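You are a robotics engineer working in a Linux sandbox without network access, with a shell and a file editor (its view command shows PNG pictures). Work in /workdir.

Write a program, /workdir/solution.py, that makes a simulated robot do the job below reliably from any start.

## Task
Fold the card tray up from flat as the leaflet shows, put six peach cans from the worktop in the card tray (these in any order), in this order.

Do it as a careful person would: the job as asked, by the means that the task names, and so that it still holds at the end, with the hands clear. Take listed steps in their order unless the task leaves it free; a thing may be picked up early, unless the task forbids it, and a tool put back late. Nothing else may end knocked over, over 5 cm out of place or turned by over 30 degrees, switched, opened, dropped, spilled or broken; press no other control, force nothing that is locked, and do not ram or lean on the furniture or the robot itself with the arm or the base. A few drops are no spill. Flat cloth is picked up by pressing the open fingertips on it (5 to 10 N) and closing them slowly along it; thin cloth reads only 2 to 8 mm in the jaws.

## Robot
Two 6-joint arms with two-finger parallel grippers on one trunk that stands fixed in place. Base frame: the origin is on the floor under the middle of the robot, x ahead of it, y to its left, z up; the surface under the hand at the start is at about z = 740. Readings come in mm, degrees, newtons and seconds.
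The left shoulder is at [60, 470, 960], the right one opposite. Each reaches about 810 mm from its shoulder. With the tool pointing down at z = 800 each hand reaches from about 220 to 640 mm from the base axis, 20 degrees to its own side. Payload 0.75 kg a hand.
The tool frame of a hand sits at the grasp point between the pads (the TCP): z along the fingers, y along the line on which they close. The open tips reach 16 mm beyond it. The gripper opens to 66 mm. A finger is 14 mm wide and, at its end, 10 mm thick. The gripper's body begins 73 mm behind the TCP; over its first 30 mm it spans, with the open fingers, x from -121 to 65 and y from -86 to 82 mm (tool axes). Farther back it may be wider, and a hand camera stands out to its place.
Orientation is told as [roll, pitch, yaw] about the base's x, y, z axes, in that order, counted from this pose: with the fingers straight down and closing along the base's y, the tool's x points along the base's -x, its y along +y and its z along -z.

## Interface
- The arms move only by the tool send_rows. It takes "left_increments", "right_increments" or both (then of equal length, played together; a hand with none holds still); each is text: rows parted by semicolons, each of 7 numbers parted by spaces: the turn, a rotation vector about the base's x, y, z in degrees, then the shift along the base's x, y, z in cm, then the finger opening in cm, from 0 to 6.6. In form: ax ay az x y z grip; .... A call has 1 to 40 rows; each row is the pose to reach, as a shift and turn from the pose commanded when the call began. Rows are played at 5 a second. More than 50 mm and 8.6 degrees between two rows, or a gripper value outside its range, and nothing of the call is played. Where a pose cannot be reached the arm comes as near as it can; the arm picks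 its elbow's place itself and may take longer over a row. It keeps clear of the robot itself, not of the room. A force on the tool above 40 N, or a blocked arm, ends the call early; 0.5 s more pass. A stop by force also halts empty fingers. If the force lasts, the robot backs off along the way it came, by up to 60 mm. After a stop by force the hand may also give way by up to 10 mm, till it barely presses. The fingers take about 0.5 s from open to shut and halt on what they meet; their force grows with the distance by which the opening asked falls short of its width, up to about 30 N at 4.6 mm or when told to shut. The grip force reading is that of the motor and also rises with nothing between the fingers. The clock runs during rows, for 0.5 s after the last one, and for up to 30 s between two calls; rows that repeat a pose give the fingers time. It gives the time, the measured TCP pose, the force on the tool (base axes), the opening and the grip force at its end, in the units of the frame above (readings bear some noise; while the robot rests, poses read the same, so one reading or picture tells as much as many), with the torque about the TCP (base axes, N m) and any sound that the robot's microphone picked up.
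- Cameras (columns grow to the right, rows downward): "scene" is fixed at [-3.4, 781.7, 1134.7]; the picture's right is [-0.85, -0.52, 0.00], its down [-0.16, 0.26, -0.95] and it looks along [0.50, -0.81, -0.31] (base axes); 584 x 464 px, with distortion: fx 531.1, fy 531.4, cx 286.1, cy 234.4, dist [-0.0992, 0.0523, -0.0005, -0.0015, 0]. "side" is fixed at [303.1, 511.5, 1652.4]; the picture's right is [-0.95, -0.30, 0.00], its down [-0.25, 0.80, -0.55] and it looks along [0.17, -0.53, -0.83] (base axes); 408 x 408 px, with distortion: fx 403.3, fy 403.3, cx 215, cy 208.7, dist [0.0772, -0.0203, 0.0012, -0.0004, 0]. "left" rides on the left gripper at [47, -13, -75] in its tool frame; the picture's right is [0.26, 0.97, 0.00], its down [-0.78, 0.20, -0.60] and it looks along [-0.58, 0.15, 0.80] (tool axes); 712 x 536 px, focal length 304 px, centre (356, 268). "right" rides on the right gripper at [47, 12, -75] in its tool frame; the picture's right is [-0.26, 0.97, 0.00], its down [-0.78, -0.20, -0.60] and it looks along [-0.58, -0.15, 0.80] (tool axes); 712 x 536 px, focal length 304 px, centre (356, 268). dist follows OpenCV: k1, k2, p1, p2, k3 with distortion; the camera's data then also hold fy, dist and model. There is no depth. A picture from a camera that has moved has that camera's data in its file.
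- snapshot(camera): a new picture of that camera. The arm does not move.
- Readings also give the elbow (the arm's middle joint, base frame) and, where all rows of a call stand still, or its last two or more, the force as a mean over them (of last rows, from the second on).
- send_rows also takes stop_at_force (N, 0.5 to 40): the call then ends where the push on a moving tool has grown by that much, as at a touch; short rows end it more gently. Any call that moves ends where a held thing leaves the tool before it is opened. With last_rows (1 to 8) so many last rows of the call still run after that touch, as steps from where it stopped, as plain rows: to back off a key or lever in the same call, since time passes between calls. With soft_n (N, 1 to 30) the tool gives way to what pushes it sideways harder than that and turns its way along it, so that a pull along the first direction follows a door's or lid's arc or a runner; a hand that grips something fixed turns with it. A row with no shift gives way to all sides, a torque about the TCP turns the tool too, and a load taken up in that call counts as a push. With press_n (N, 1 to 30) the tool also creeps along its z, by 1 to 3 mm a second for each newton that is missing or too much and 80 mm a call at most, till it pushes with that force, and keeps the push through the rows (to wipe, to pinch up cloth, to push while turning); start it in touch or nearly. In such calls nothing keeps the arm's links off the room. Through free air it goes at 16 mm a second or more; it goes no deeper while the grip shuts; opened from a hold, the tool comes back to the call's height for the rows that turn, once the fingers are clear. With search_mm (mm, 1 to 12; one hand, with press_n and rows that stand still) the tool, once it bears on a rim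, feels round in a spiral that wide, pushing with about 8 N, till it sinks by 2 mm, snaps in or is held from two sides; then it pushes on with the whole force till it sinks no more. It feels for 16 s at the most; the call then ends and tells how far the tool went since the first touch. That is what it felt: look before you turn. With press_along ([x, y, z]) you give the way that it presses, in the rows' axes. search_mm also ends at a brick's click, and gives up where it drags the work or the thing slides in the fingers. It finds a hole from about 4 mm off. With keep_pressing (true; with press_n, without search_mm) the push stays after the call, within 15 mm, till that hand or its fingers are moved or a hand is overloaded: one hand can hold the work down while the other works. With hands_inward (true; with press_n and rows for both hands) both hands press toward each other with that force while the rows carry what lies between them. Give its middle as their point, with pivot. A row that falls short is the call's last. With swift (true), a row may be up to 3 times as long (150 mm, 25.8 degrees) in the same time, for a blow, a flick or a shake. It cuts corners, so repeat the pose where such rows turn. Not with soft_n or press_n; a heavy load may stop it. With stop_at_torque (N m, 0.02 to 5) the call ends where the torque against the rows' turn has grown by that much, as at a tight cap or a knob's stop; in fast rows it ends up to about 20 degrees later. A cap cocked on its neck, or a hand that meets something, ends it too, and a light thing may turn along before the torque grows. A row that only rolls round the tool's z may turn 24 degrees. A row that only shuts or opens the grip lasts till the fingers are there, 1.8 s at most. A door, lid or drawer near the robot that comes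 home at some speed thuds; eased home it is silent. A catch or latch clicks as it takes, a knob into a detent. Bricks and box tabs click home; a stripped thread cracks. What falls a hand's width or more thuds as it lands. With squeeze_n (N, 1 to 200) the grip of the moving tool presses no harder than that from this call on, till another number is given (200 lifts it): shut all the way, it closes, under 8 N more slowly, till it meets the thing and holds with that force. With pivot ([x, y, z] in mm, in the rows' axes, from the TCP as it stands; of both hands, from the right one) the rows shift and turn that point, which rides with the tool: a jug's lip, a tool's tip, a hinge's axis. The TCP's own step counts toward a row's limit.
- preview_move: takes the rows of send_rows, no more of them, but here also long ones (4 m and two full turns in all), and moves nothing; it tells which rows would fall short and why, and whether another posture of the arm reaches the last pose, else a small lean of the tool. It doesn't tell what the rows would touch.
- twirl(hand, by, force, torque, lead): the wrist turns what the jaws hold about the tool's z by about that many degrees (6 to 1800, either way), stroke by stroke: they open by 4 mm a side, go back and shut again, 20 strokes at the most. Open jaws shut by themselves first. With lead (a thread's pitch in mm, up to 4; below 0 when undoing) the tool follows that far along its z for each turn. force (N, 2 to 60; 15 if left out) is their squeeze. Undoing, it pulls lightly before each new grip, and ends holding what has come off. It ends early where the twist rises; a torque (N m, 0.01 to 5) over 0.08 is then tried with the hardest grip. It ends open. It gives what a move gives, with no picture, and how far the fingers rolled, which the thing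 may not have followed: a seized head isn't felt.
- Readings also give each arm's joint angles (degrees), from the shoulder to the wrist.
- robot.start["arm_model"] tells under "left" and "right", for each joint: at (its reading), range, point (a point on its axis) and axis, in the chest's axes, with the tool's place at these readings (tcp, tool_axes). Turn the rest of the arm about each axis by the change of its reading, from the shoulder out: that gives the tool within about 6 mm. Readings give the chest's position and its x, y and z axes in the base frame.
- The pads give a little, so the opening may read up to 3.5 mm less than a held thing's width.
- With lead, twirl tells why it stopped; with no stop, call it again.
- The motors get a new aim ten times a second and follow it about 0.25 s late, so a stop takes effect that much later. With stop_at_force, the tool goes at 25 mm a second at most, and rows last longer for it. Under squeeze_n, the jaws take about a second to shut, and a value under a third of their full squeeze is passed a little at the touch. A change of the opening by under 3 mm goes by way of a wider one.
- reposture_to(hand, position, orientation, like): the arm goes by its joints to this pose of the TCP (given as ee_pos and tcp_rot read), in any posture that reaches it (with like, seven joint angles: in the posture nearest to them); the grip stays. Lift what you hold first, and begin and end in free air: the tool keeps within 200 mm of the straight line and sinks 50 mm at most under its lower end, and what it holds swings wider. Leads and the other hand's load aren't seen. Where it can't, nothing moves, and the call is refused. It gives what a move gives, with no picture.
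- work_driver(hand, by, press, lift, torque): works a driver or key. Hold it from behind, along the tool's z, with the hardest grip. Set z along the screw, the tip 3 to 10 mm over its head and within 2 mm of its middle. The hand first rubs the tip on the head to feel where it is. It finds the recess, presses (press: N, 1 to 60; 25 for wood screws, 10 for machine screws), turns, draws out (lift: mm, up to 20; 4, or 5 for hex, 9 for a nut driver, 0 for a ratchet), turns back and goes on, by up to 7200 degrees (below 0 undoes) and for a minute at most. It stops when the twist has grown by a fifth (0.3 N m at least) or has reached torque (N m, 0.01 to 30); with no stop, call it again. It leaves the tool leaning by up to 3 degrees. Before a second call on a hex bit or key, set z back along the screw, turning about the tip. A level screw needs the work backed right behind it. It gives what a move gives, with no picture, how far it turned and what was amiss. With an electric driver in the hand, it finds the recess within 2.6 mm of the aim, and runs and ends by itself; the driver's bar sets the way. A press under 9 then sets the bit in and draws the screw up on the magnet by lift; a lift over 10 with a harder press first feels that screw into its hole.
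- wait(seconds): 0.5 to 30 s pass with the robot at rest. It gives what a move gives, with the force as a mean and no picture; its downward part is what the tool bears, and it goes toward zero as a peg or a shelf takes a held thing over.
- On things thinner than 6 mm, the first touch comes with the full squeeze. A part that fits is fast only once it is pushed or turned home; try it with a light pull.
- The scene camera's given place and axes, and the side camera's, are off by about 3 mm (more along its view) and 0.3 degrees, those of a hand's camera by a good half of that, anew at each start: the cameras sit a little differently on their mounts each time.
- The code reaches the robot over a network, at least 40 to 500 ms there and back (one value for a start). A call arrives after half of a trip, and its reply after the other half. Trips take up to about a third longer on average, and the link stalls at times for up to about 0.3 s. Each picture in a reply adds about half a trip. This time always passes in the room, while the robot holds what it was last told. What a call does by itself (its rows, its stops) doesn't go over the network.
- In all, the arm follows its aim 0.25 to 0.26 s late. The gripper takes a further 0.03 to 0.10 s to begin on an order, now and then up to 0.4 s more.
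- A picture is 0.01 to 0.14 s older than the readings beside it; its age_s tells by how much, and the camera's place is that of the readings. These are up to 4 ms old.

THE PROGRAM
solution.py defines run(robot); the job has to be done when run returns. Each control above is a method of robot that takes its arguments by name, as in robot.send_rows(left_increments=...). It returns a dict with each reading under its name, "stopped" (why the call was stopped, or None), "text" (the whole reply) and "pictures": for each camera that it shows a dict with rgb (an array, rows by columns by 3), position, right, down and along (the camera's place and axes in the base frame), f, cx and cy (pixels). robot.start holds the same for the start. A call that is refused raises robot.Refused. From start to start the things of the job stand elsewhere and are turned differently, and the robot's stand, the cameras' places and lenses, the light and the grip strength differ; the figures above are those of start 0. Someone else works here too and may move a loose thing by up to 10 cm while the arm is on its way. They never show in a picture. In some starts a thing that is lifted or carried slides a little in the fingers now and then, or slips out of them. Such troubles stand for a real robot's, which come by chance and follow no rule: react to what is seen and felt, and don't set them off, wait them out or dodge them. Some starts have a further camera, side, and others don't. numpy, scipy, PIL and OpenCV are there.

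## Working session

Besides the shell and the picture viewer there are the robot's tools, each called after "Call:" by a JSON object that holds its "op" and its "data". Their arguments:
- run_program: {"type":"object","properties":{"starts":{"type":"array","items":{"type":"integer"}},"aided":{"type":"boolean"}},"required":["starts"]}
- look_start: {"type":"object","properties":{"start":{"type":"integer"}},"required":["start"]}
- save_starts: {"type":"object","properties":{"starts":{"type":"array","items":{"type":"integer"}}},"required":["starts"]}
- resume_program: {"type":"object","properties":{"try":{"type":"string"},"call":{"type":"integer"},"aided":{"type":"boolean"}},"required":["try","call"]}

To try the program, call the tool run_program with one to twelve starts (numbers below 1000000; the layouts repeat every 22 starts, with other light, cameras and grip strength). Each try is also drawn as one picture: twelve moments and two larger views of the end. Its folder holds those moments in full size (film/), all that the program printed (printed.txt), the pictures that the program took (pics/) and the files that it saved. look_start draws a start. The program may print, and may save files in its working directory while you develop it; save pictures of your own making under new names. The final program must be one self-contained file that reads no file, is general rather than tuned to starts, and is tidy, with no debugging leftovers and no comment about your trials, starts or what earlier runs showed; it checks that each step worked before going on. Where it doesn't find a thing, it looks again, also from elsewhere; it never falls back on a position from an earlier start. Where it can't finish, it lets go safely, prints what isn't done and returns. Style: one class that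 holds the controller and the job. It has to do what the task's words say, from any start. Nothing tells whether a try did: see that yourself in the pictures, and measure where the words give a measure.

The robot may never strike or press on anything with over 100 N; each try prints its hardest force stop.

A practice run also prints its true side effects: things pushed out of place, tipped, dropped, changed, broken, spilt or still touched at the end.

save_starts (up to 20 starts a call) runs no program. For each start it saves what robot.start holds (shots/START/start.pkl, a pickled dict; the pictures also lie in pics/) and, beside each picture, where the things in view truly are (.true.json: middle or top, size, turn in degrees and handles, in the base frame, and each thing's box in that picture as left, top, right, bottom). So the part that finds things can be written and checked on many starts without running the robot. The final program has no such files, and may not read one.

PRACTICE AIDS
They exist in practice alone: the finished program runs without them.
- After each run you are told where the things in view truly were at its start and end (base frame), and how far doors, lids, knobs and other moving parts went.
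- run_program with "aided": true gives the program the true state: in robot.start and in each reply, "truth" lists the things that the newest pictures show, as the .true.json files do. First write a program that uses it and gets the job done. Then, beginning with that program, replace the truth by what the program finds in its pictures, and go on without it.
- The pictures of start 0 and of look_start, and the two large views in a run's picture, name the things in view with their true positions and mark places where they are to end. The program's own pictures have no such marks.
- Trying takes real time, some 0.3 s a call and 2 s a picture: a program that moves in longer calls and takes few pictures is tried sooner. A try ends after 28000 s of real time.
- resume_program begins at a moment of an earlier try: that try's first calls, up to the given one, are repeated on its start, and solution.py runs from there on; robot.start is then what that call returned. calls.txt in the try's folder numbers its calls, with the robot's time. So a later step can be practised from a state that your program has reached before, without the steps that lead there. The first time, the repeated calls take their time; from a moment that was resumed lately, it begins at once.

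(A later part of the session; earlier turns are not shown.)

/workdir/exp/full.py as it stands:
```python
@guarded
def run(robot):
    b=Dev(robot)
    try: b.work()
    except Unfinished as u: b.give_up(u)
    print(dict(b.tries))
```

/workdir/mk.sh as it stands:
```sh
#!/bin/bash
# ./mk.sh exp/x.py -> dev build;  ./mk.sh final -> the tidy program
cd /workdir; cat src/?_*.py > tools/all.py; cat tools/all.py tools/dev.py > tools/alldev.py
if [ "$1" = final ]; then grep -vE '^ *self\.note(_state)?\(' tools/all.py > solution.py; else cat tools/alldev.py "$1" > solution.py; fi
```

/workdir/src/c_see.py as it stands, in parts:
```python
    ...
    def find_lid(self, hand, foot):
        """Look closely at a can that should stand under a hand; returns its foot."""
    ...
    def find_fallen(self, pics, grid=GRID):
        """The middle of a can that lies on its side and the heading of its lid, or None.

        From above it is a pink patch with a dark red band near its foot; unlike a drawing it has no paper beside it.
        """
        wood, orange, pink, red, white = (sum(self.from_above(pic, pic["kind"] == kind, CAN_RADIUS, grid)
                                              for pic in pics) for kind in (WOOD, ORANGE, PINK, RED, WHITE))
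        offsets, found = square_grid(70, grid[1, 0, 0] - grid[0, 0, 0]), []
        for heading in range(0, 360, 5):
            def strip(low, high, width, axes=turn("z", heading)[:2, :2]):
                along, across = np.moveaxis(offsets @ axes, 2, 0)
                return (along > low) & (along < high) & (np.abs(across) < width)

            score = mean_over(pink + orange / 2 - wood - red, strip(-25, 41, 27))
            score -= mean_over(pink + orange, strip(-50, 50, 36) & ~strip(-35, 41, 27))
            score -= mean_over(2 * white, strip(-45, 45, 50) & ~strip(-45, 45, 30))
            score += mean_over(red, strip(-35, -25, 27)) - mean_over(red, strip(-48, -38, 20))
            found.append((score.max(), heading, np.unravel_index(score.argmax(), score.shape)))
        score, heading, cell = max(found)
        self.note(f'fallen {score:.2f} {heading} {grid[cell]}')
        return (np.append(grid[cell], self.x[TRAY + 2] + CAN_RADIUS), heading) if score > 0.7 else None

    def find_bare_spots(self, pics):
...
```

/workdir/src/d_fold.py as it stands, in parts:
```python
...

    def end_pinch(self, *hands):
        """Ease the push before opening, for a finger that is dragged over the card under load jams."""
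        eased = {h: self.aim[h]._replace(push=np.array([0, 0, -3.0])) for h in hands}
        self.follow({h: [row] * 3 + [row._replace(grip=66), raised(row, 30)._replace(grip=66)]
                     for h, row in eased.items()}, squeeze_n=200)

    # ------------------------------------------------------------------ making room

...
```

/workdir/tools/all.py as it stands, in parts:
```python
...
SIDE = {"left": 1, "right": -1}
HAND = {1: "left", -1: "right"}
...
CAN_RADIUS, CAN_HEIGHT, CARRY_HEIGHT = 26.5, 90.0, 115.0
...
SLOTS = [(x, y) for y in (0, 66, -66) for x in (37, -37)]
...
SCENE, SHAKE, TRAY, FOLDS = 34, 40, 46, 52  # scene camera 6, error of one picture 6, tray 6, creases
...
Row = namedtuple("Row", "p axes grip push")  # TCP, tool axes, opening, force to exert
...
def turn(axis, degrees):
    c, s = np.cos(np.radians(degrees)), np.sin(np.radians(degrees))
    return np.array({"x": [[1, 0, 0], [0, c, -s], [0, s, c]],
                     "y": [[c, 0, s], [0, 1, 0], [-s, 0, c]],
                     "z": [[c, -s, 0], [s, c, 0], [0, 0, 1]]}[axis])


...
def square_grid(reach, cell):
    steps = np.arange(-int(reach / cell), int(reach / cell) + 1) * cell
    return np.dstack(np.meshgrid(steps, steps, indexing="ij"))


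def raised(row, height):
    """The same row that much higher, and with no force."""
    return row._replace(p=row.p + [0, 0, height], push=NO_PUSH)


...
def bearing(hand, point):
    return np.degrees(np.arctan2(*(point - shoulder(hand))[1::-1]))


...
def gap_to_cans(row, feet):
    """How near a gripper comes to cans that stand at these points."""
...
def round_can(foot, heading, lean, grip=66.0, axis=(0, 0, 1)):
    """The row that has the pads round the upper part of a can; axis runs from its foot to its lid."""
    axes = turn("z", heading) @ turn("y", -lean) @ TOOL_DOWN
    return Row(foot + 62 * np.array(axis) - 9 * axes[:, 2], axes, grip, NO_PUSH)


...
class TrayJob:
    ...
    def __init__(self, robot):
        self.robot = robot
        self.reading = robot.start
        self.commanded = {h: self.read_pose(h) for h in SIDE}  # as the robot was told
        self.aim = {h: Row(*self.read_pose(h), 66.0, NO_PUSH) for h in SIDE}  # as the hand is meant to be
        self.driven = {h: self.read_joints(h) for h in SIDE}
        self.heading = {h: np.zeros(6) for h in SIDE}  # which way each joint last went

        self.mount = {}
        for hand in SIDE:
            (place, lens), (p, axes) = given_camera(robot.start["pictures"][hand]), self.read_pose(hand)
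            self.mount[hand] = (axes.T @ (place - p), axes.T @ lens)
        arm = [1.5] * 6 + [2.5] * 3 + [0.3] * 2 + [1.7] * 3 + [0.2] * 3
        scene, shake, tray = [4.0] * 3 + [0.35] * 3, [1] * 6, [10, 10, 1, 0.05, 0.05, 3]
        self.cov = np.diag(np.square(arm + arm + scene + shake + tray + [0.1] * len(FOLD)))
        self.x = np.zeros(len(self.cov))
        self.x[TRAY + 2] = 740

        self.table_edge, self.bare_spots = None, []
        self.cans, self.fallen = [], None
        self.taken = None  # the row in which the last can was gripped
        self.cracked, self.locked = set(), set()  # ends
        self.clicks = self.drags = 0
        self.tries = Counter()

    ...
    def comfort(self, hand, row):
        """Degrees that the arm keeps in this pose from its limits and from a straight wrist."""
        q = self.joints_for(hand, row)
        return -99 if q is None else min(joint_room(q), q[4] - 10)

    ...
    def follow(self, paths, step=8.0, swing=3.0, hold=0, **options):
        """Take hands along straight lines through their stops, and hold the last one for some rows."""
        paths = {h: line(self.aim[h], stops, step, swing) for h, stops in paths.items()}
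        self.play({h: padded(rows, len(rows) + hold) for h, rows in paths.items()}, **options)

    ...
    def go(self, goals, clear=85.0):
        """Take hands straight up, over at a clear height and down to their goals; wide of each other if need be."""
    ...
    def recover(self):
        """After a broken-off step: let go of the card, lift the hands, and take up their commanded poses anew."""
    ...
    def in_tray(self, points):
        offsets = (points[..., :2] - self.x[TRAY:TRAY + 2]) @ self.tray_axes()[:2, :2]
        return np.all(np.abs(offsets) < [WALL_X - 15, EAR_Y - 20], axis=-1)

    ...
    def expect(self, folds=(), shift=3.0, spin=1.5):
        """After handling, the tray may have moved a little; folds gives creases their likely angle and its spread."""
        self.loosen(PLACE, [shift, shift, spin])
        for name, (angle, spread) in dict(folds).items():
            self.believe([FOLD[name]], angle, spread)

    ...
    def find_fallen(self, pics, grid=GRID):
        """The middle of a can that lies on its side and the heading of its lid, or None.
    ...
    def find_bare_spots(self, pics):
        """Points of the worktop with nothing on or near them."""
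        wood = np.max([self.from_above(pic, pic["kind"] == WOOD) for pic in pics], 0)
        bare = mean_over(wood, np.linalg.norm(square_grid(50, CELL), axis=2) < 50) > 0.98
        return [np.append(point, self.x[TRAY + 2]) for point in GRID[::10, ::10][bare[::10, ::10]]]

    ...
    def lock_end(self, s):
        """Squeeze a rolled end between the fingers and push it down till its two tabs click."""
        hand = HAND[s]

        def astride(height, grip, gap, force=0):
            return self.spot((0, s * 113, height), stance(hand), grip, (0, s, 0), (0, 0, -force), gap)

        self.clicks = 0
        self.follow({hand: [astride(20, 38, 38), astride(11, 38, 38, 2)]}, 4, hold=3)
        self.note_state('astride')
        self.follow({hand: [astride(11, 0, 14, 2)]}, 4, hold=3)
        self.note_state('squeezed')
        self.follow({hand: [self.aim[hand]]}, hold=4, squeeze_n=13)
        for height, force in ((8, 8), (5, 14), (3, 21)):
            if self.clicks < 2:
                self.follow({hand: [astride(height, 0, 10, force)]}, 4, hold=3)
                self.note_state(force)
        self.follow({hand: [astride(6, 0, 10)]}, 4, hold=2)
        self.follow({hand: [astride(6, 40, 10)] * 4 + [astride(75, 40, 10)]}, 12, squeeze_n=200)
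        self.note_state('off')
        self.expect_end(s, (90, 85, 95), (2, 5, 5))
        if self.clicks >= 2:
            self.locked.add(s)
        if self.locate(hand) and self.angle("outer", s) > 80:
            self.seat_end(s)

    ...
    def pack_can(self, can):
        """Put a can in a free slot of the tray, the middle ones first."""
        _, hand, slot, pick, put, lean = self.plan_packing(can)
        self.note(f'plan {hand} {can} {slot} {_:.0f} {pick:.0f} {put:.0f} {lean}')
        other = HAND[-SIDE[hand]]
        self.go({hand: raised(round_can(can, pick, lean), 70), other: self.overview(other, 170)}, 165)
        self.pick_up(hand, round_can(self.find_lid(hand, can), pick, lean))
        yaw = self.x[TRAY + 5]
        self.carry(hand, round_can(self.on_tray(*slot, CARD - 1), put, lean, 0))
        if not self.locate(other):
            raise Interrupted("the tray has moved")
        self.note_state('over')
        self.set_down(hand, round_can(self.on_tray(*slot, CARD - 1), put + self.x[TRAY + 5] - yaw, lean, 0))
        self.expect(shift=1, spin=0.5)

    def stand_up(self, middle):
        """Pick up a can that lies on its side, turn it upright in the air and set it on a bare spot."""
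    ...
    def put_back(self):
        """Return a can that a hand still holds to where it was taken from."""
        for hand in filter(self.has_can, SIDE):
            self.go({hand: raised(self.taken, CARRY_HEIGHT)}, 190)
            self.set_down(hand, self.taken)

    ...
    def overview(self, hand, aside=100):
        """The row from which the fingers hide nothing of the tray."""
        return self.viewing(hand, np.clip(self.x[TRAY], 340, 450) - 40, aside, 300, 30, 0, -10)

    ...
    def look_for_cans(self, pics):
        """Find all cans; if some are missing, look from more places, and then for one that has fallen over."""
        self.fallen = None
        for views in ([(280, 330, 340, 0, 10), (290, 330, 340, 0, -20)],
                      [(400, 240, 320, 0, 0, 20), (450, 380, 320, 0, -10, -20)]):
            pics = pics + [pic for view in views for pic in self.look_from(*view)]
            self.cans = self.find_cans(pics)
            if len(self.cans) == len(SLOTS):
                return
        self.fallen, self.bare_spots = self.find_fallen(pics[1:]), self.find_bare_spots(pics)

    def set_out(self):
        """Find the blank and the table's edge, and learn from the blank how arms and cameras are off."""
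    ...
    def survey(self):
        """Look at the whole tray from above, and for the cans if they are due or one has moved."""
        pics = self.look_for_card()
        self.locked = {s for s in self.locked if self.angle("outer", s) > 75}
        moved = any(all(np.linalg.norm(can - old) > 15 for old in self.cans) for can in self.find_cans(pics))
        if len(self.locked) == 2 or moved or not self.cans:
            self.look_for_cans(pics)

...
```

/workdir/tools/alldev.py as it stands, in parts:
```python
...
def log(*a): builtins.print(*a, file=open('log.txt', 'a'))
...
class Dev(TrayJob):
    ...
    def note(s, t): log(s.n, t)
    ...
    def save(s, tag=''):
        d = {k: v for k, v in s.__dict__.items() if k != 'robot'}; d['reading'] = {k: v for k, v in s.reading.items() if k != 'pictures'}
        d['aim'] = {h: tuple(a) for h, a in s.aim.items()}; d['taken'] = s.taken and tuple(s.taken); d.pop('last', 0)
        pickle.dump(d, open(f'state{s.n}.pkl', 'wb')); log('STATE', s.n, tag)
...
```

View /workdir/runs/059_start113/film.png

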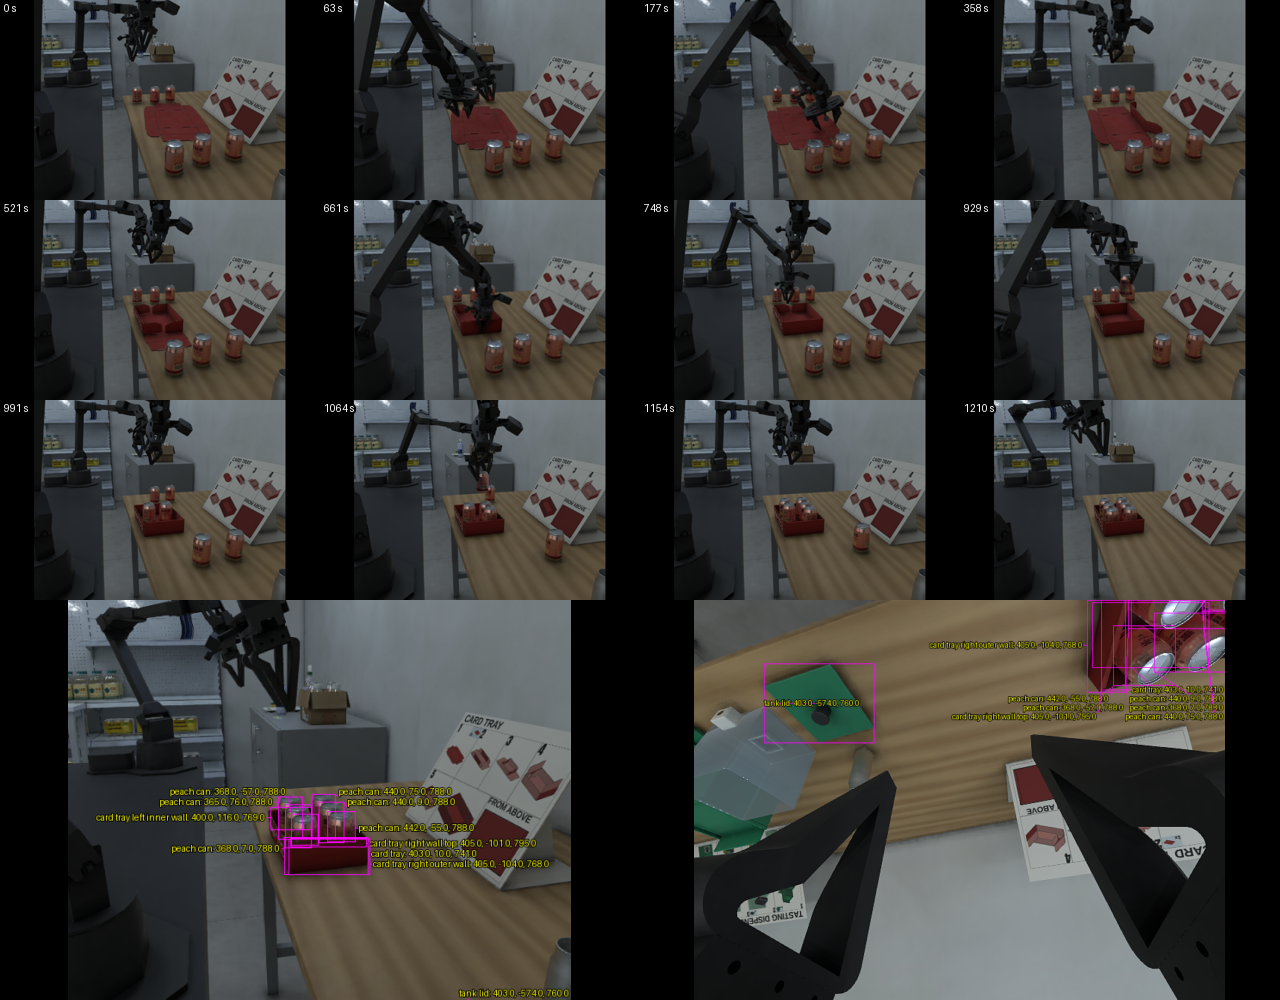

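```bash
cd /workdir; sed -n 6,60p runs/059_start113/log.txt | cut -c1-170; sed -n 103,133p runs/059_start113/log.txt | cut -c1-190; grep -n -A28 "def crack_end" tools/all_056.py.bak | tail -14; grep -n -A30 "def crack_wall" tools/all_056.py.bak | tail -10
```

```text
25 == drag_flat (array([414.,  15.,   0.]),)
29 look True at 489,53,-8 err [ 1.   1.3 -0.4 -0.4] 
   32 dragged l(-116,-28,6) lag(-0,-3,-2) F9 g0 | 422,11,-7  
37 look True at 422,12,-7 err [ 0.3  1.1 -0.3  0.3] 
   40 dragged l(37,111,6) lag(3,-0,-1) F10 g0 r(-64,-107,6) lag(2,1,-1) F7 g0 | 414,14,0  
45 look True at 415,14,-0 err [ 0.6  0.4 -0.2 -0.5] 
STATE 45 
45 place [414.6  14.4  -0.5] 14 14 edge 294.0
45 == crack_wall (1,)
49 look True at 415,14,-0 err [ 0.7  0.2 -0.2 -0.5] 
   52 shut l(100,95,4) lag(-2,-3,-1) F20 g62 r(100,-93,4) lag(-2,1,-0) F15 g62 | 415,14,-1  
   54 pinch l(98,95,13) lag(-1,-3,-0) F21 g61 r(98,-93,13) lag(-1,1,-0) F21 g62 | 415,14,-1  W+18
   57 pinch l(93,94,15) lag(2,-2,2) F22 g53 r(92,-93,15) lag(3,1,2) F22 g52 | 415,14,-1  W+6
63 look True at 415,15,-1 err [-0.   0.7 -0.2  0.1] W+6
STATE 63 
63 place [414.  15.   0.] 14 14 edge 294.0
63 == crack_wall (1,)
67 look True at 415,15,-1 err [ 0.   0.7 -0.2  0. ] W+6/6
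   70 shut l(101,95,4) lag(-3,-3,-1) F18 g61 r(100,-95,4) lag(-3,3,-0) F20 g62 | 416,14,-1  
   72 pinch l(98,95,13) lag(-2,-3,-0) F21 g60 r(98,-94,13) lag(-2,2,-0) F19 g61 | 416,14,-1  W+24
   75 pinch l(96,95,16) lag(-1,-3,0) F20 g59 r(96,-95,17) lag(-1,3,-0) F21 g60 | 416,14,-1  W+33
81 look True at 407,15,-1 err [ 0.9  0.6 -0.2 -0.2] W+16
STATE 81 
81 place [408.  15.   0.] 14 14 edge 294.0
81 == raise_wall (1, 'left')
85 look True at 407,15,-1 err [ 1.   0.8 -0.2 -0.2] W+16/16
   88 braced r(-18,17,7) lag(0,-0,-1) F21 g34 l(92,52,13) lag(3,3,-1) F15 g66 | 406,14,-1  W+20
   90 50 l(77,53,38) lag(4,2,0) F14 g62 | 406,14,-1  W+52
   92 90 l(52,52,48) lag(6,3,2) F13 g41 | 406,14,-1  W+97
   94 130 l(25,53,42) lag(6,2,-0) F8 g41 | 405,14,-1  W+135
  ?? 94 hand gap 5
   96 148 l(19,52,36) lag(3,3,-4) F18 g40 | 405,14,-1  W+145 E++-22
   98 held l(13,52,27) lag(9,3,5) F9 g41 | 404,14,-1  W+158 E++-70
103 look True at 400,9,-1 err [ 0.4  0.7 -0.1  0.3] W+95/94 E++-40/-40 E+--40/-40
STATE 103 
103 place [400.4   8.7  -0.7] 14 14 edge 294.0
103 == crack_wall (-1,)
107 look True at 400,9,-1 err [ 0.3  0.7 -0.1  0.3] W+95 E++-40 E+--40
   110 shut l(-99,94,4) lag(1,-1,-1) F25 g59 r(-98,-94,3) lag(1,2,-0) F20 g58 | 400,7,-1  
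   112 pinch l(-97,94,13) lag(1,-2,-0) F18 g58 r(-96,-94,12) lag(0,2,0) F16 g57 | 400,7,-1  W-18
   115 pinch l(-95,94,16) lag(0,-2,1) F19 g57 r(-95,-94,16) lag(-0,2,1) F17 g56 | 401,7,-1  W-25
121 look True at 406,8,-1 err [ 0.3  0.  -0.1  0.1] W+95 W-7 E++-40/-39 E+--40/-39
STATE 121 
121 place [406.3   8.   -0.9] 14 14 edge 294.0
121 == crack_wall (-1,)
125 look True at 406,8,-1 err [ 0.3  0.  -0.1  0.1] W+95 W-7/8 E++-40 E+--40
   128 shut l(-98,94,4) lag(1,-2,-1) F23 g59 r(-98,-93,3) lag(0,1,0) F20 g58 | 406,7,-1  W-8
   130 pinch l(-96,95,13) lag(0,-2,-0) F19 g58 r(-96,-93,12) lag(0,1,1) F15 g56 | 406,7,-1  W-26
   133 pinch l(-94,94,16) lag(-0,-2,1) F17 g56 r(-95,-93,16) lag(-0,1,1) F16 g55 | 406,7,-1  W-34
139 look True at 416,7,-1 err [ 0.4  1.  -0.1 -0.1] W+95 W-14/17 E++-40/-39 E+--40/-39
STATE 139 
139 place [416.4   7.   -1.1] 14 14 edge 294.0
139 == raise_wall (-1, 'right')
143 look True at 416,7,-1 err [ 0.2  1.1 -0.1 -0.1] W+95/94 W-15/17 E++-40/-39 E+--40
   146 braced l(19,22,7) lag(-1,-2,-1) F22 g34 r(-92,-19,12) lag(-3,1,-0) F11 g66 | 416,6,-1  W+94 W-17 E++-39
240 == roll_end (-1,)
244 look True at 400,19,0 err [0.8 0.3 0.  0.4] W+89/88 W-84/83 E++89/87 E-+84/83 E+-86 E--88 O-49/51 T-11/9
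   248 up r(-0,-99,94) lag(0,-1,-0) F8 g6 | 399,19,0  E+-90 E--90 T-22 I-11
   250 100 r(-2,-98,45) lag(2,2,2) F10 g55 | 399,19,0  W-86 O-81 T-92 I-15
   252 130 r(-0,-99,29) lag(0,3,1) F9 g39 | 399,19,0  O-88 T-98 I-34
   254 180 r(1,-105,26) lag(-0,-5,-10) F7 g19 | 399,19,1  I-62
   257 astride r(-2,-95,9) lag(2,1,2) F4 g37 | 398,21,0  T-95 I-54
   259 squeezed r(-1,-108,6) lag(0,2,5) F10 g9 | 399,21,1 t1 O-90 T-70 I-110
   262 8 r(-2,-111,3) lag(2,3,5) F14 g9 | 398,18,1  
   264 14 r(-2,-111,3) lag(2,3,2) F21 g9 | 398,18,1  T-72 I-108
   266 21 r(-1,-111,3) lag(1,3,0) F30 g9 | 398,18,1  
   269 off r(1,-109,75) lag(-1,1,-0) F4 g40 | 400,19,1  T-70
271 look True at 401,23,1 err [ 1.   4.5  0.  -0.3] W+89/88 W-84/86 E++89/86 E-+84 E+-86/90 E--88/90 O-86/90 T-85/70 I-95/109
   274 seated r(-1,-107,58) lag(2,0,-2) F25 g40 | 400,19,1  
279 look True at 401,17,1 err [2.9 0.3 0.  0.1] W+89 W-84/86 E++89/86 E-+84/82 E+-86 E--88/90 O-90/90 T-90/70 I-90/108
STATE 279 
279 place [400.9  17.3   1.1] 14 14 edge 294.0
279 == roll_end (-1,)
283 look True at 401,18,1 err [2.7 0.7 0.  0. ] W+89/88 W-84/86 E++89/86 E-+84/82 E+-86 E--88 O-90/90 T-90/70 I-90/108
   287 up r(1,-97,49) lag(-1,2,0) F8 g44 | 398,17,1  O-87 T-54 I-64
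   289 130 r(-0,-102,33) lag(0,4,3) F8 g33 | 398,17,1  O-84 T-59 I-77
   291 180 r(1,-108,30) lag(-1,-2,-11) F7 g13 | 399,17,1  O-90 T-73 I-98
   294 astride r(-2,-95,8) lag(2,1,3) F2 g38 | 399,19,1  T-71 I-103
   296 squeezed r(-2,-107,9) lag(2,1,2) F9 g9 | 401,20,1  E++86 I-109
  !! 298 ['heard: click, click']
   299 8 r(-2,-108,6) lag(2,0,2) F16 g9 | 400,19,1  T-80 I-100
   302 off r(-0,-108,75) lag(0,0,0) F3 g40 | 404,22,1  
304 look True at 406,26,1 err [ 1.6  3.7 -1.   0.1] W+89/88 W-84/86 E++89/86 E-+84/82 E+-86 E--88/90 O-86/90 T-85/80 I-95/99
   307 seated r(-1,-107,56) lag(1,0,0) F21 g40 | 404,22,1  T-90 I-90
312 look True at 405,20,1 err [ 2.5 -0.2  0.   0.3] W+89 W-84/86 E++89/86 E-+84/82 E+-86 E--88/90 O-90/89 T-90/90 I-90/89
STATE 312 
941-            if self.reading[hand + "_grip_width"] < 50:
942-                break
943-        else:
944-            self.call("wait", seconds=10)
945-            self.follow({hand: [pinch(15)]}, swing=3)
946-            self.cracked.add(s)
947-            self.believe([FOLD["top", s]], 7, 3)
948-        free = self.aim[hand]._replace(grip=66, push=np.array([0, 0, -3.0]))
949-        self.follow({hand: [free, raised(free, 30)]}, squeeze_n=200)
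950-        self.expect()
951-
952-    def hold_for_end(self, s, row):
953-        """Bring a hand to its work at end s, and hold the base down with the other."""
954-        other, place = HAND[-s], (0, -s * 40)
854-
855-    def raise_wall(self, k, hand):
856-        """Push a long wall far over with one hand, so that it springs back to upright; the other holds the base down."""
857-        s, other, outward = SIDE[hand], HAND[-SIDE[hand]], (k, 0, 0)
858-        axes, holding = self.stance(hand, 33, k * 8, 90), self.stance(other, 35, 0, 90)
859-        y = s * (55 if k > 0 else 18)
860-        place = (-k * 18, y - s * 38)
861-        self.approach({hand: self.spot((k * 138, y, 70), axes, 66, outward), other: self.spot((*place, 70), holding, 66)})
862-        start = self.angle("wall", k)
863-        far = 148 + (min(86 - start, 6) if start > 70 else 0)
```

```bash
cd /workdir; python - <<'E'
p='src/d_fold.py'; t=open(p).read()
a=t.index("    def end_pinch"); b=t.index("    # ------------------------------------------------------------------ making room")
t=t[:a]+'''    def end_pinch(self, *hands):
        """Ease the push just ahead of opening, for a finger that is dragged over the card under load jams."""
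        eased = {h: self.aim[h]._replace(push=np.array([0, 0, -5.5])) for h in hands}
        self.follow({h: [row, row._replace(grip=66, push=row.push / 2), raised(row, 30)._replace(grip=66)]
                     for h, row in eased.items()}, squeeze_n=200)

'''+t[b:]
open(p,'w').write(t)
p='src/c_see.py'; t=open(p).read()
t=t.replace("""        offsets, found = square_grid(70, grid[1, 0, 0] - grid[0, 0, 0]), []
""","""        offsets, found = square_grid(70, grid[1, 0, 0] - grid[0, 0, 0]), []
        free = np.all([np.linalg.norm(grid - can[:2], axis=2) > 45 for can in self.cans], axis=0)
""")
t=t.replace("""            found.append((score.max(), heading, np.unravel_index(score.argmax(), score.shape)))
""","""            found.append((np.max(score * free), heading, np.unravel_index(np.argmax(score * free), score.shape)))
""")
t=t.replace("""        return (np.append(grid[cell], self.x[TRAY + 2] + CAN_RADIUS), heading) if score > 0.7 else None
""","""        middle = np.append(grid[cell], self.x[TRAY + 2] + CAN_RADIUS)
        return (middle, heading) if score > 0.55 + 0.1 * len(pics) else None
""")
open(p,'w').write(t)
open('exp/lie.py','w').write('''TRACE=True
@guarded
def run(robot):
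    b=Dev(robot); b.set_out(); b.survey()
    rng=np.random.default_rng(int(abs(robot.start['left_ee_pos'][0]*10)))
    for hand,s in SIDE.items():
        mine=[c for c in b.cans if c[1]*s>0]
        can=max(mine,key=lambda c:c[0]); others=[c for c in b.cans if c is not can]
        br=bearing(hand,can); L=60
        _,pick=max((min(gap_to_cans(round_can(can,br+d,L),others),b.comfort(hand,round_can(can,br+d,L))),br+d) for d in range(-80,81,10))
        log('pick',hand,can,_,pick)
        b.go({hand:raised(round_can(can,pick,L),90)},165)
        a=round_can(b.find_lid(hand,can),pick,L); b.follow({hand:[raised(a,50),a]},10,hold=1)
        b.follow({hand:[a._replace(grip=0)]},hold=3,squeeze_n=200)
        b.follow({hand:[raised(a,130)._replace(grip=0)]},14)
        best=[]
        for x in range(380,620,20):
          for y in range(260,440,20):
            for h in range(-180,180,20):
                R=turn('z',h)@turn('y',90)@turn('z',-pick); c=np.array([x,s*y,b.x[TRAY+2]+27.5])
                row=Row(c+R@(a.p-can-[0,0,45]),R@a.axes,0,np.zeros(3))
                room=min(np.linalg.norm(o[:2]-c[:2]) for o in others)-75
                best.append((min(room,gap_to_cans(row._replace(grip=66),others),b.comfort(hand,row),b.comfort(hand,raised(row,120)),10)+rng.random(),x,y,h,row))
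        w,x,y,h,row=max(best,key=lambda t:t[0]); log('lay',w,x,y,h)
        b.go({hand:raised(row,120)},180)
        b.follow({hand:[row]},10,hold=2); b.follow({hand:[row._replace(grip=66)]*4+[raised(row,120)._replace(grip=66)]},12)
        b.go({hand:b.overview(hand,170)},165)
    b.cans=[]; b.save('laid')
    for i in range(5):
        try:
            b.put_back(); b.cans=[]; b.survey()
            if not b.fallen: break
            log('== stand_up',b.fallen); b.stand_up(b.fallen[0])
        except Interrupted as why:
            log('INTERRUPTED',why); b.recover()
    print(len(b.cans))
''')
E
./mk.sh exp/lie.py; grep -c "== roll_end" runs/056*/log.txt
```

```text
runs/056_start101/log.txt:2
runs/056_start102/log.txt:2
runs/056_start103/log.txt:2
runs/056_start105/log.txt:2
runs/056_start106/log.txt:2
runs/056_start108/log.txt:2
runs/056_start109/log.txt:2
runs/056_start110/log.txt:2
runs/056_start111/log.txt:2
runs/056_start112/log.txt:2
```

Call:
{"op": "run_program", "data": {"starts": [101,104], "aided": true}}

```text
start 101: the program ran to its end; ended at 273 s after 119 calls; force stops 0; side effects: none; picture: runs/060_start101/film.png
truly, at the start (base frame, mm): card tray middle [440.0, -53.0, 741.0], turned -108.0 degrees; peach can middle [329.0, 338.0, 785.0], turned -143.0 degrees; card tray inside top [444.0, -54.0, 743.0], turned -108.0 degrees; peach can middle [410.0, 297.0, 785.0], turned -90.0 degrees; peach can middle [408.0, -346.0, 785.0], turned -60.0 degrees; peach can middle [306.0, -328.0, 785.0], turned -115.0 degrees; peach can middle [568.0, 239.0, 785.0], turned -45.0 degrees; peach can middle [508.0, -344.0, 785.0], turned -132.0 degrees; card tray right front ear middle [298.0, -158.0, 741.0], turned to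 0.0 degrees (shut 90.0, open 0.0); card tray right outer wall middle [396.0, -186.0, 741.0], turned to 0.0 degrees (shut 90.0, open 0.0); card tray right wall top middle [387.0, -214.0, 741.0], turned to 0.0 degrees (shut 90.0, open 0.0); card tray right inner wall middle [378.0, -242.0, 741.0], turned to 0.0 degrees (shut 90.0, open 0.0); card tray front wall middle [342.0, -20.0, 741.0], turned to 0.0 degrees (shut 90.0, open 0.0); card tray right back ear middle [492.0, -222.0, 741.0], turned to 0.0 degrees (shut 90.0, open 0.0); card tray left front ear middle [389.0, 116.0, 741.0], turned to 0.0 degrees (shut 90.0, open 0.0); card tray back wall middle [538.0, -85.0, 741.0], turned to 0.0 degrees (shut 90.0, open 0.0)
truly, at the end (base frame, mm): card tray middle [440.0, -53.0, 741.0], turned -108.0 degrees; peach can middle [580.0, 347.0, 785.0], turned -22.0 degrees; card tray inside top [444.0, -54.0, 743.0], turned -108.0 degrees; peach can middle [567.0, -329.0, 785.0], turned -170.0 degrees; peach can middle [408.0, -346.0, 785.0], turned -60.0 degrees; peach can middle [306.0, -328.0, 785.0], turned -115.0 degrees; peach can middle [329.0, 338.0, 785.0], turned -143.0 degrees; peach can middle [410.0, 297.0, 785.0], turned -90.0 degrees; card tray right inner wall middle [378.0, -242.0, 741.0], turned to 0.0 degrees (shut 90.0, open 0.0); card tray left front ear middle [389.0, 116.0, 741.0], turned to 0.0 degrees (shut 90.0, open 0.0); tank lid middle [353.0, -574.0, 760.0], turned -90.0 degrees; card tray right wall top middle [387.0, -214.0, 741.0], turned to 0.0 degrees (shut 90.0, open 0.0); ice tube middle [473.0, -570.0, 799.0], turned -75.0 degrees; card tray right outer wall middle [396.0, -186.0, 741.0], turned to 0.0 degrees (shut 90.0, open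 0.0); card tray right front ear middle [298.0, -158.0, 741.0], turned to 0.0 degrees (shut 90.0, open 0.0); card tray left inner wall middle [502.0, 137.0, 741.0], turned to 0.0 degrees (shut 90.0, open 0.0)
truly, parts that move: card tray right front ear turns from 90 (shut) to 0 (open) degrees: 0 at the start, 0 to 0 on the way, 0 at the end; card tray right outer wall turns from 90 (shut) to 0 (open) degrees: 0 at the start, 0 to 0 on the way, 0 at the end; card tray right wall top turns from 90 (shut) to 0 (open) degrees: 0 at the start, 0 to 0 on the way, 0 at the end; card tray right inner wall turns from 90 (shut) to 0 (open) degrees: 0 at the start, 0 to 0 on the way, 0 at the end; card tray front wall turns from 90 (shut) to 0 (open) degrees: 0 at the start, 0 to 0 on the way, 0 at the end; card tray right back ear turns from 90 (shut) to 0 (open) degrees: 0 at the start, 0 to 0 on the way, 0 at the end; card tray left front ear turns from 90 (shut) to 0 (open) degrees: 0 at the start, 0 to 0 on the way, 0 at the end; card tray back wall turns from 90 (shut) to 0 (open) degrees: 0 at the start, 0 to 0 on the way, 0 at the end
6

start 104: the program ran to its end; ended at 242 s after 119 calls; force stops 0; side effects: none; picture: runs/060_start104/film.png
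truly, at the start (base frame, mm): card tray middle [438.0, 41.0, 741.0], turned -132.0 degrees; peach can middle [272.0, 355.0, 785.0], turned -134.0 degrees; card tray inside top [441.0, 38.0, 743.0], turned -132.0 degrees; peach can middle [371.0, 298.0, 785.0], turned -67.0 degrees; peach can middle [267.0, -338.0, 785.0], turned -95.0 degrees; peach can middle [280.0, 269.0, 785.0], turned -87.0 degrees; peach can middle [342.0, -311.0, 785.0], turned -82.0 degrees; peach can middle [459.0, -322.0, 785.0], turned -113.0 degrees; card tray front wall middle [361.0, 110.0, 741.0], turned to 0.0 degrees (shut 90.0, open 0.0); card tray left front ear middle [458.0, 216.0, 741.0], turned to 0.0 degrees (shut 90.0, open 0.0); card tray right wall top middle [325.0, -86.0, 741.0], turned to 0.0 degrees (shut 90.0, open 0.0); card tray right inner wall middle [305.0, -108.0, 741.0], turned to 0.0 degrees (shut 90.0, open 0.0); card tray right outer wall middle [345.0, -64.0, 741.0], turned to 0.0 degrees (shut 90.0, open 0.0); card tray right back ear middle [418.0, -135.0, 741.0], turned to 0.0 degrees (shut 90.0, open 0.0); card tray left outer wall middle [531.0, 145.0, 741.0], turned to 0.0 degrees (shut 90.0, open 0.0); card tray right front ear middle [266.0, 1.0, 741.0], turned to 0.0 degrees (shut 90.0, open 0.0)
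truly, at the end (base frame, mm): card tray middle [438.0, 41.0, 741.0], turned -132.0 degrees; peach can middle [474.0, 394.0, 785.0], turned 74.0 degrees; card tray inside top [441.0, 38.0, 743.0], turned -132.0 degrees; peach can middle [577.0, -300.0, 785.0], turned -166.0 degrees; peach can middle [267.0, -338.0, 785.0], turned -95.0 degrees; peach can middle [280.0, 269.0, 785.0], turned -87.0 degrees; peach can middle [342.0, -311.0, 785.0], turned -82.0 degrees; peach can middle [272.0, 355.0, 785.0], turned -134.0 degrees; card tray right inner wall middle [305.0, -108.0, 741.0], turned to -0.0 degrees (shut 90.0, open 0.0); card tray right back ear middle [418.0, -135.0, 741.0], turned to -0.0 degrees (shut 90.0, open 0.0); card tray right wall top middle [325.0, -86.0, 741.0], turned to -0.0 degrees (shut 90.0, open 0.0); card tray left front ear middle [458.0, 216.0, 742.0], turned to 0.0 degrees (shut 90.0, open 0.0); card tray right outer wall middle [345.0, -64.0, 741.0], turned to -0.0 degrees (shut 90.0, open 0.0); ice tube middle [423.0, -570.0, 799.0], turned -75.0 degrees; card tray front wall middle [361.0, 110.0, 742.0], turned to 0.0 degrees (shut 90.0, open 0.0); tank lid middle [303.0, -574.0, 760.0], turned -90.0 degrees
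truly, parts that move: card tray front wall turns from 90 (shut) to 0 (open) degrees: 0 at the start, 0 to 0 on the way, 0 at the end; card tray left front ear turns from 90 (shut) to 0 (open) degrees: 0 at the start, 0 to 0 on the way, 0 at the end; card tray right wall top turns from 90 (shut) to 0 (open) degrees: 0 at the start, 0 to 0 on the way, -0 at the end; card tray right inner wall turns from 90 (shut) to 0 (open) degrees: 0 at the start, 0 to 0 on the way, -0 at the end; card tray right outer wall turns from 90 (shut) to 0 (open) degrees: 0 at the start, 0 to 0 on the way, -0 at the end; card tray right back ear turns from 90 (shut) to 0 (open) degrees: 0 at the start, 0 to 0 on the way, -0 at the end; card tray left outer wall turns from 90 (shut) to 0 (open) degrees: 0 at the start, 0 to 0 on the way, 0 at the end; card tray right front ear turns from 90 (shut) to 0 (open) degrees: 0 at the start, 0 to 0 on the way, 0 at the end
6
```

```bash
cd /workdir; for r in 060_start101 060_start104; do grep -v "look True\|STATE" runs/$r/log.txt | cut -c1-190; echo; done
```

```text
25 cans 507,-339(-1,5) 408,-342(0,4) 564,243(-4,4) 408,300(-2,3) 309,-318(3,10) 321,339(-8,1)
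pick left [564.  243.  739.5] 24.35105037000733 -74.24665013604667
lay 10.996099227538702 540 320 100
pick right [ 507.  -339.   739.5] 23.06184388779984 96.33400773255977
lay 10.998516329886176 560 420 80
59 fallen 3.50 100 [540. 321.]
59 cans 405,-342(-3,4) 408,300(-2,3) 330,339(1,1) 306,-318(0,10) 540,-435(-23,-14) | odd [538.0, 314.0, 767.0] tilt 90 | odd [563.0, -421.0, 767.0] tilt 90
== stand_up (array([540., 321., 766.]), 100)
61 fallen 1.17 95 [538.5 313.5]
61 stand [15, 15, 14] [565.1 366.3 805.7]
   65 grip l(-24,390,21) lag(1,-1,0) F7 g54 | 440,-53,-18  
   67 up l(-22,391,136) lag(-1,-2,-0) F6 g52 | 440,-53,-18  
   75 down 0 l(1,427,61) lag(0,-0,-2) F8 g52 | 440,-53,-18  
92 fallen 3.68 80 [ 561. -420.]
92 cans 405,-342(-3,4) 576,351(-4,4) 408,300(-2,3) 330,339(1,1) 306,-315(0,13) | odd [563.0, -421.0, 767.0] tilt 90
== stand_up (array([ 561., -420.,  766.]), 80)
94 fallen 1.31 80 [ 564. -420.]
94 stand [13, 14, 14] [ 565.1 -337.1  804. ]
   98 grip r(234,-296,21) lag(-0,-2,-1) F8 g56 | 440,-53,-18  
   100 up r(232,-297,136) lag(1,-1,-0) F6 g55 | 440,-53,-18  
   108 down 0 r(216,-220,65) lag(-2,0,-5) F9 g54 | 440,-53,-18  
119 cans 405,-342(-3,4) 567,-327(0,2) 576,351(-4,4) 408,300(-2,3) 321,336(-8,-2) 309,-318(3,10)

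25 cans 459,-324(0,-2) 372,297(1,-1) 342,-312(0,-1) 276,354(4,-1) 267,-342(0,-4) 285,270(5,1)
pick left [372. 297. 740.] 16.958784079923817 -109.0078065765298
lay 10.999180950935513 520 260 120
pick right [ 459. -324.  740.] 31.69501324804949 90.09832007968623
lay 10.999595036300763 420 260 0
59 fallen 4.00 0 [ 423. -249.]
59 cans 342,-312(0,-1) 276,354(4,-1) 267,-339(0,-1) 285,270(5,1) | odd [515.0, 265.0, 768.0] tilt 93 | odd [419.0, -248.0, 767.0] tilt 90
== stand_up (array([ 423. , -249. ,  766.4]), 0)
61 fallen 1.04 0 [ 426. -249.]
61 stand [13, 14, 14] [ 565.5 -307.4  804.4]
   65 grip r(193,-213,20) lag(1,1,1) F9 g54 | 438,41,-42  
   67 up r(194,-212,137) lag(-1,-1,-1) F5 g54 | 438,41,-42  
   75 down 0 r(323,-157,69) lag(-1,-2,-8) F10 g54 | 438,41,-42  
92 fallen 1.95 120 [522. 255.]
92 cans 576,-303(-1,-3) 342,-312(0,-1) 276,354(4,-1) 267,-339(0,-1) 285,270(5,1) | odd [515.0, 265.0, 768.0] tilt 93
== stand_up (array([522. , 255. , 766.4]), 120)
94 fallen 0.98 120 [523.5 256.5]
94 stand [15, 15, 14] [474.  386.6 807.7]
   98 grip l(-93,224,23) lag(-1,-2,-1) F4 g52 | 438,41,-42  
   100 up l(-95,224,136) lag(-0,-2,0) F5 g52 | 438,41,-42  
   108 down 0 l(-205,293,54) lag(3,0,4) F2 g52 | 438,41,-42  
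119 cans 576,-303(-1,-3) 477,393(3,-1) 342,-312(0,-1) 267,-339(0,-1) 276,354(4,-1) 285,270(5,1)
```

View /workdir/runs/060_start104/film.png

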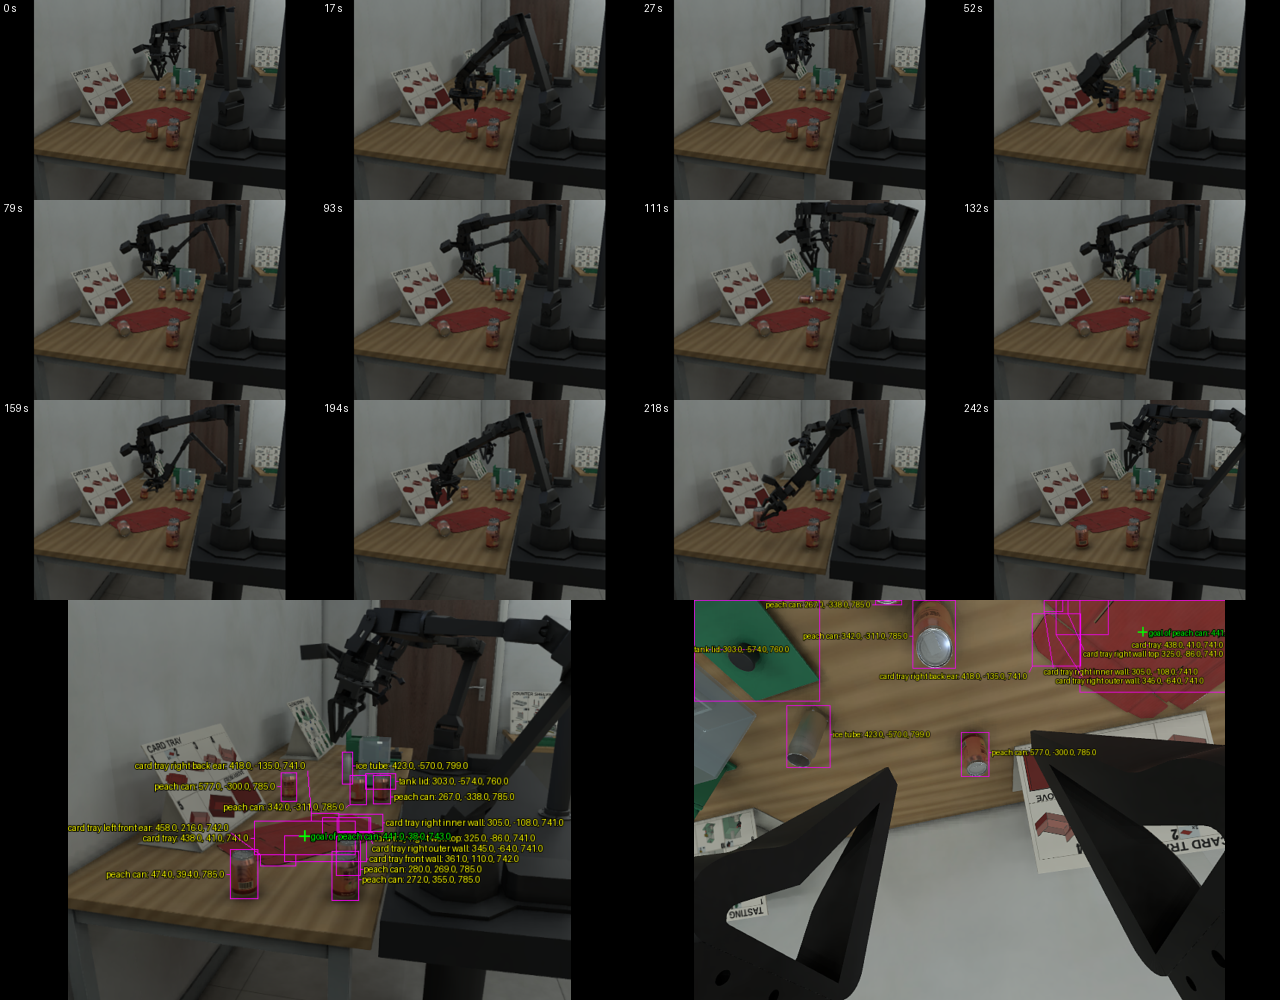

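```bash
cd /workdir; python - <<'E'
p='src/c_see.py'; t=open(p).read()
t=t.replace("for can in self.cans], axis=0)","for can in self.cans if self.in_tray(can)], 0)")
open(p,'w').write(t)
p='src/a_head.py'; t=open(p).read()
open(p,'w').write(t)
p='src/b_move.py'; t=open(p).read()
import re
for p in ('src/a_head.py','src/b_move.py'):
    t=open(p).read()
    t=t.replace("        self.clicks = self.drags = 0\n","        self.clicks = 0\n        self.drags = self.misses = 0  # drags of the card, and failed tries at a can, in a row\n")
    open(p,'w').write(t)
p='src/e_pack.py'; t=open(p).read()
t=t.replace("""        self.note(f'plan {hand} {can} {slot} {_:.0f} {pick:.0f} {put:.0f} {lean}')
        other = HAND[-SIDE[hand]]
""","""        self.note(f'plan {hand} {can} {slot} {_:.0f} {pick:.0f} {put:.0f} {lean}')
        other = HAND[-SIDE[hand]]
        self.misses += 1
""")
t=t.replace("""        self.expect(shift=1, spin=0.5)
""","""        self.expect(shift=1, spin=0.5)
        self.misses = 0
""")
t=t.replace("""        other = HAND[-SIDE[hand]]
        above = raised(""","""        other = HAND[-SIDE[hand]]
        self.misses = 0
        above = raised(""")
open(p,'w').write(t)
p='src/f_job.py'; t=open(p).read()
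t=t.replace('''        """Find all cans; if some are missing, look from more places, and then for one that has fallen over."""''','''        """Find all cans; if one is missing or cannot be gripped, look from more places, and for a fallen one."""''')
t=t.replace("""            if len(self.cans) == len(SLOTS):
                return
        self.fallen, self.bare_spots = self.find_fallen(pics[1:]), self.find_bare_spots(pics)
""","""            if len(self.cans) == len(SLOTS) and self.misses < 2:
                return
        self.fallen, self.bare_spots = self.find_fallen(pics[1:]), self.find_bare_spots(pics)
        if self.fallen:
            self.cans = [can for can in self.cans if np.linalg.norm((can - self.fallen[0])[:2]) > 45]
""")
open(p,'w').write(t)
E
./mk.sh exp/full.py; awk 'length>120' tools/all.py; python -c "import solution"
```

```text
(no output)
```

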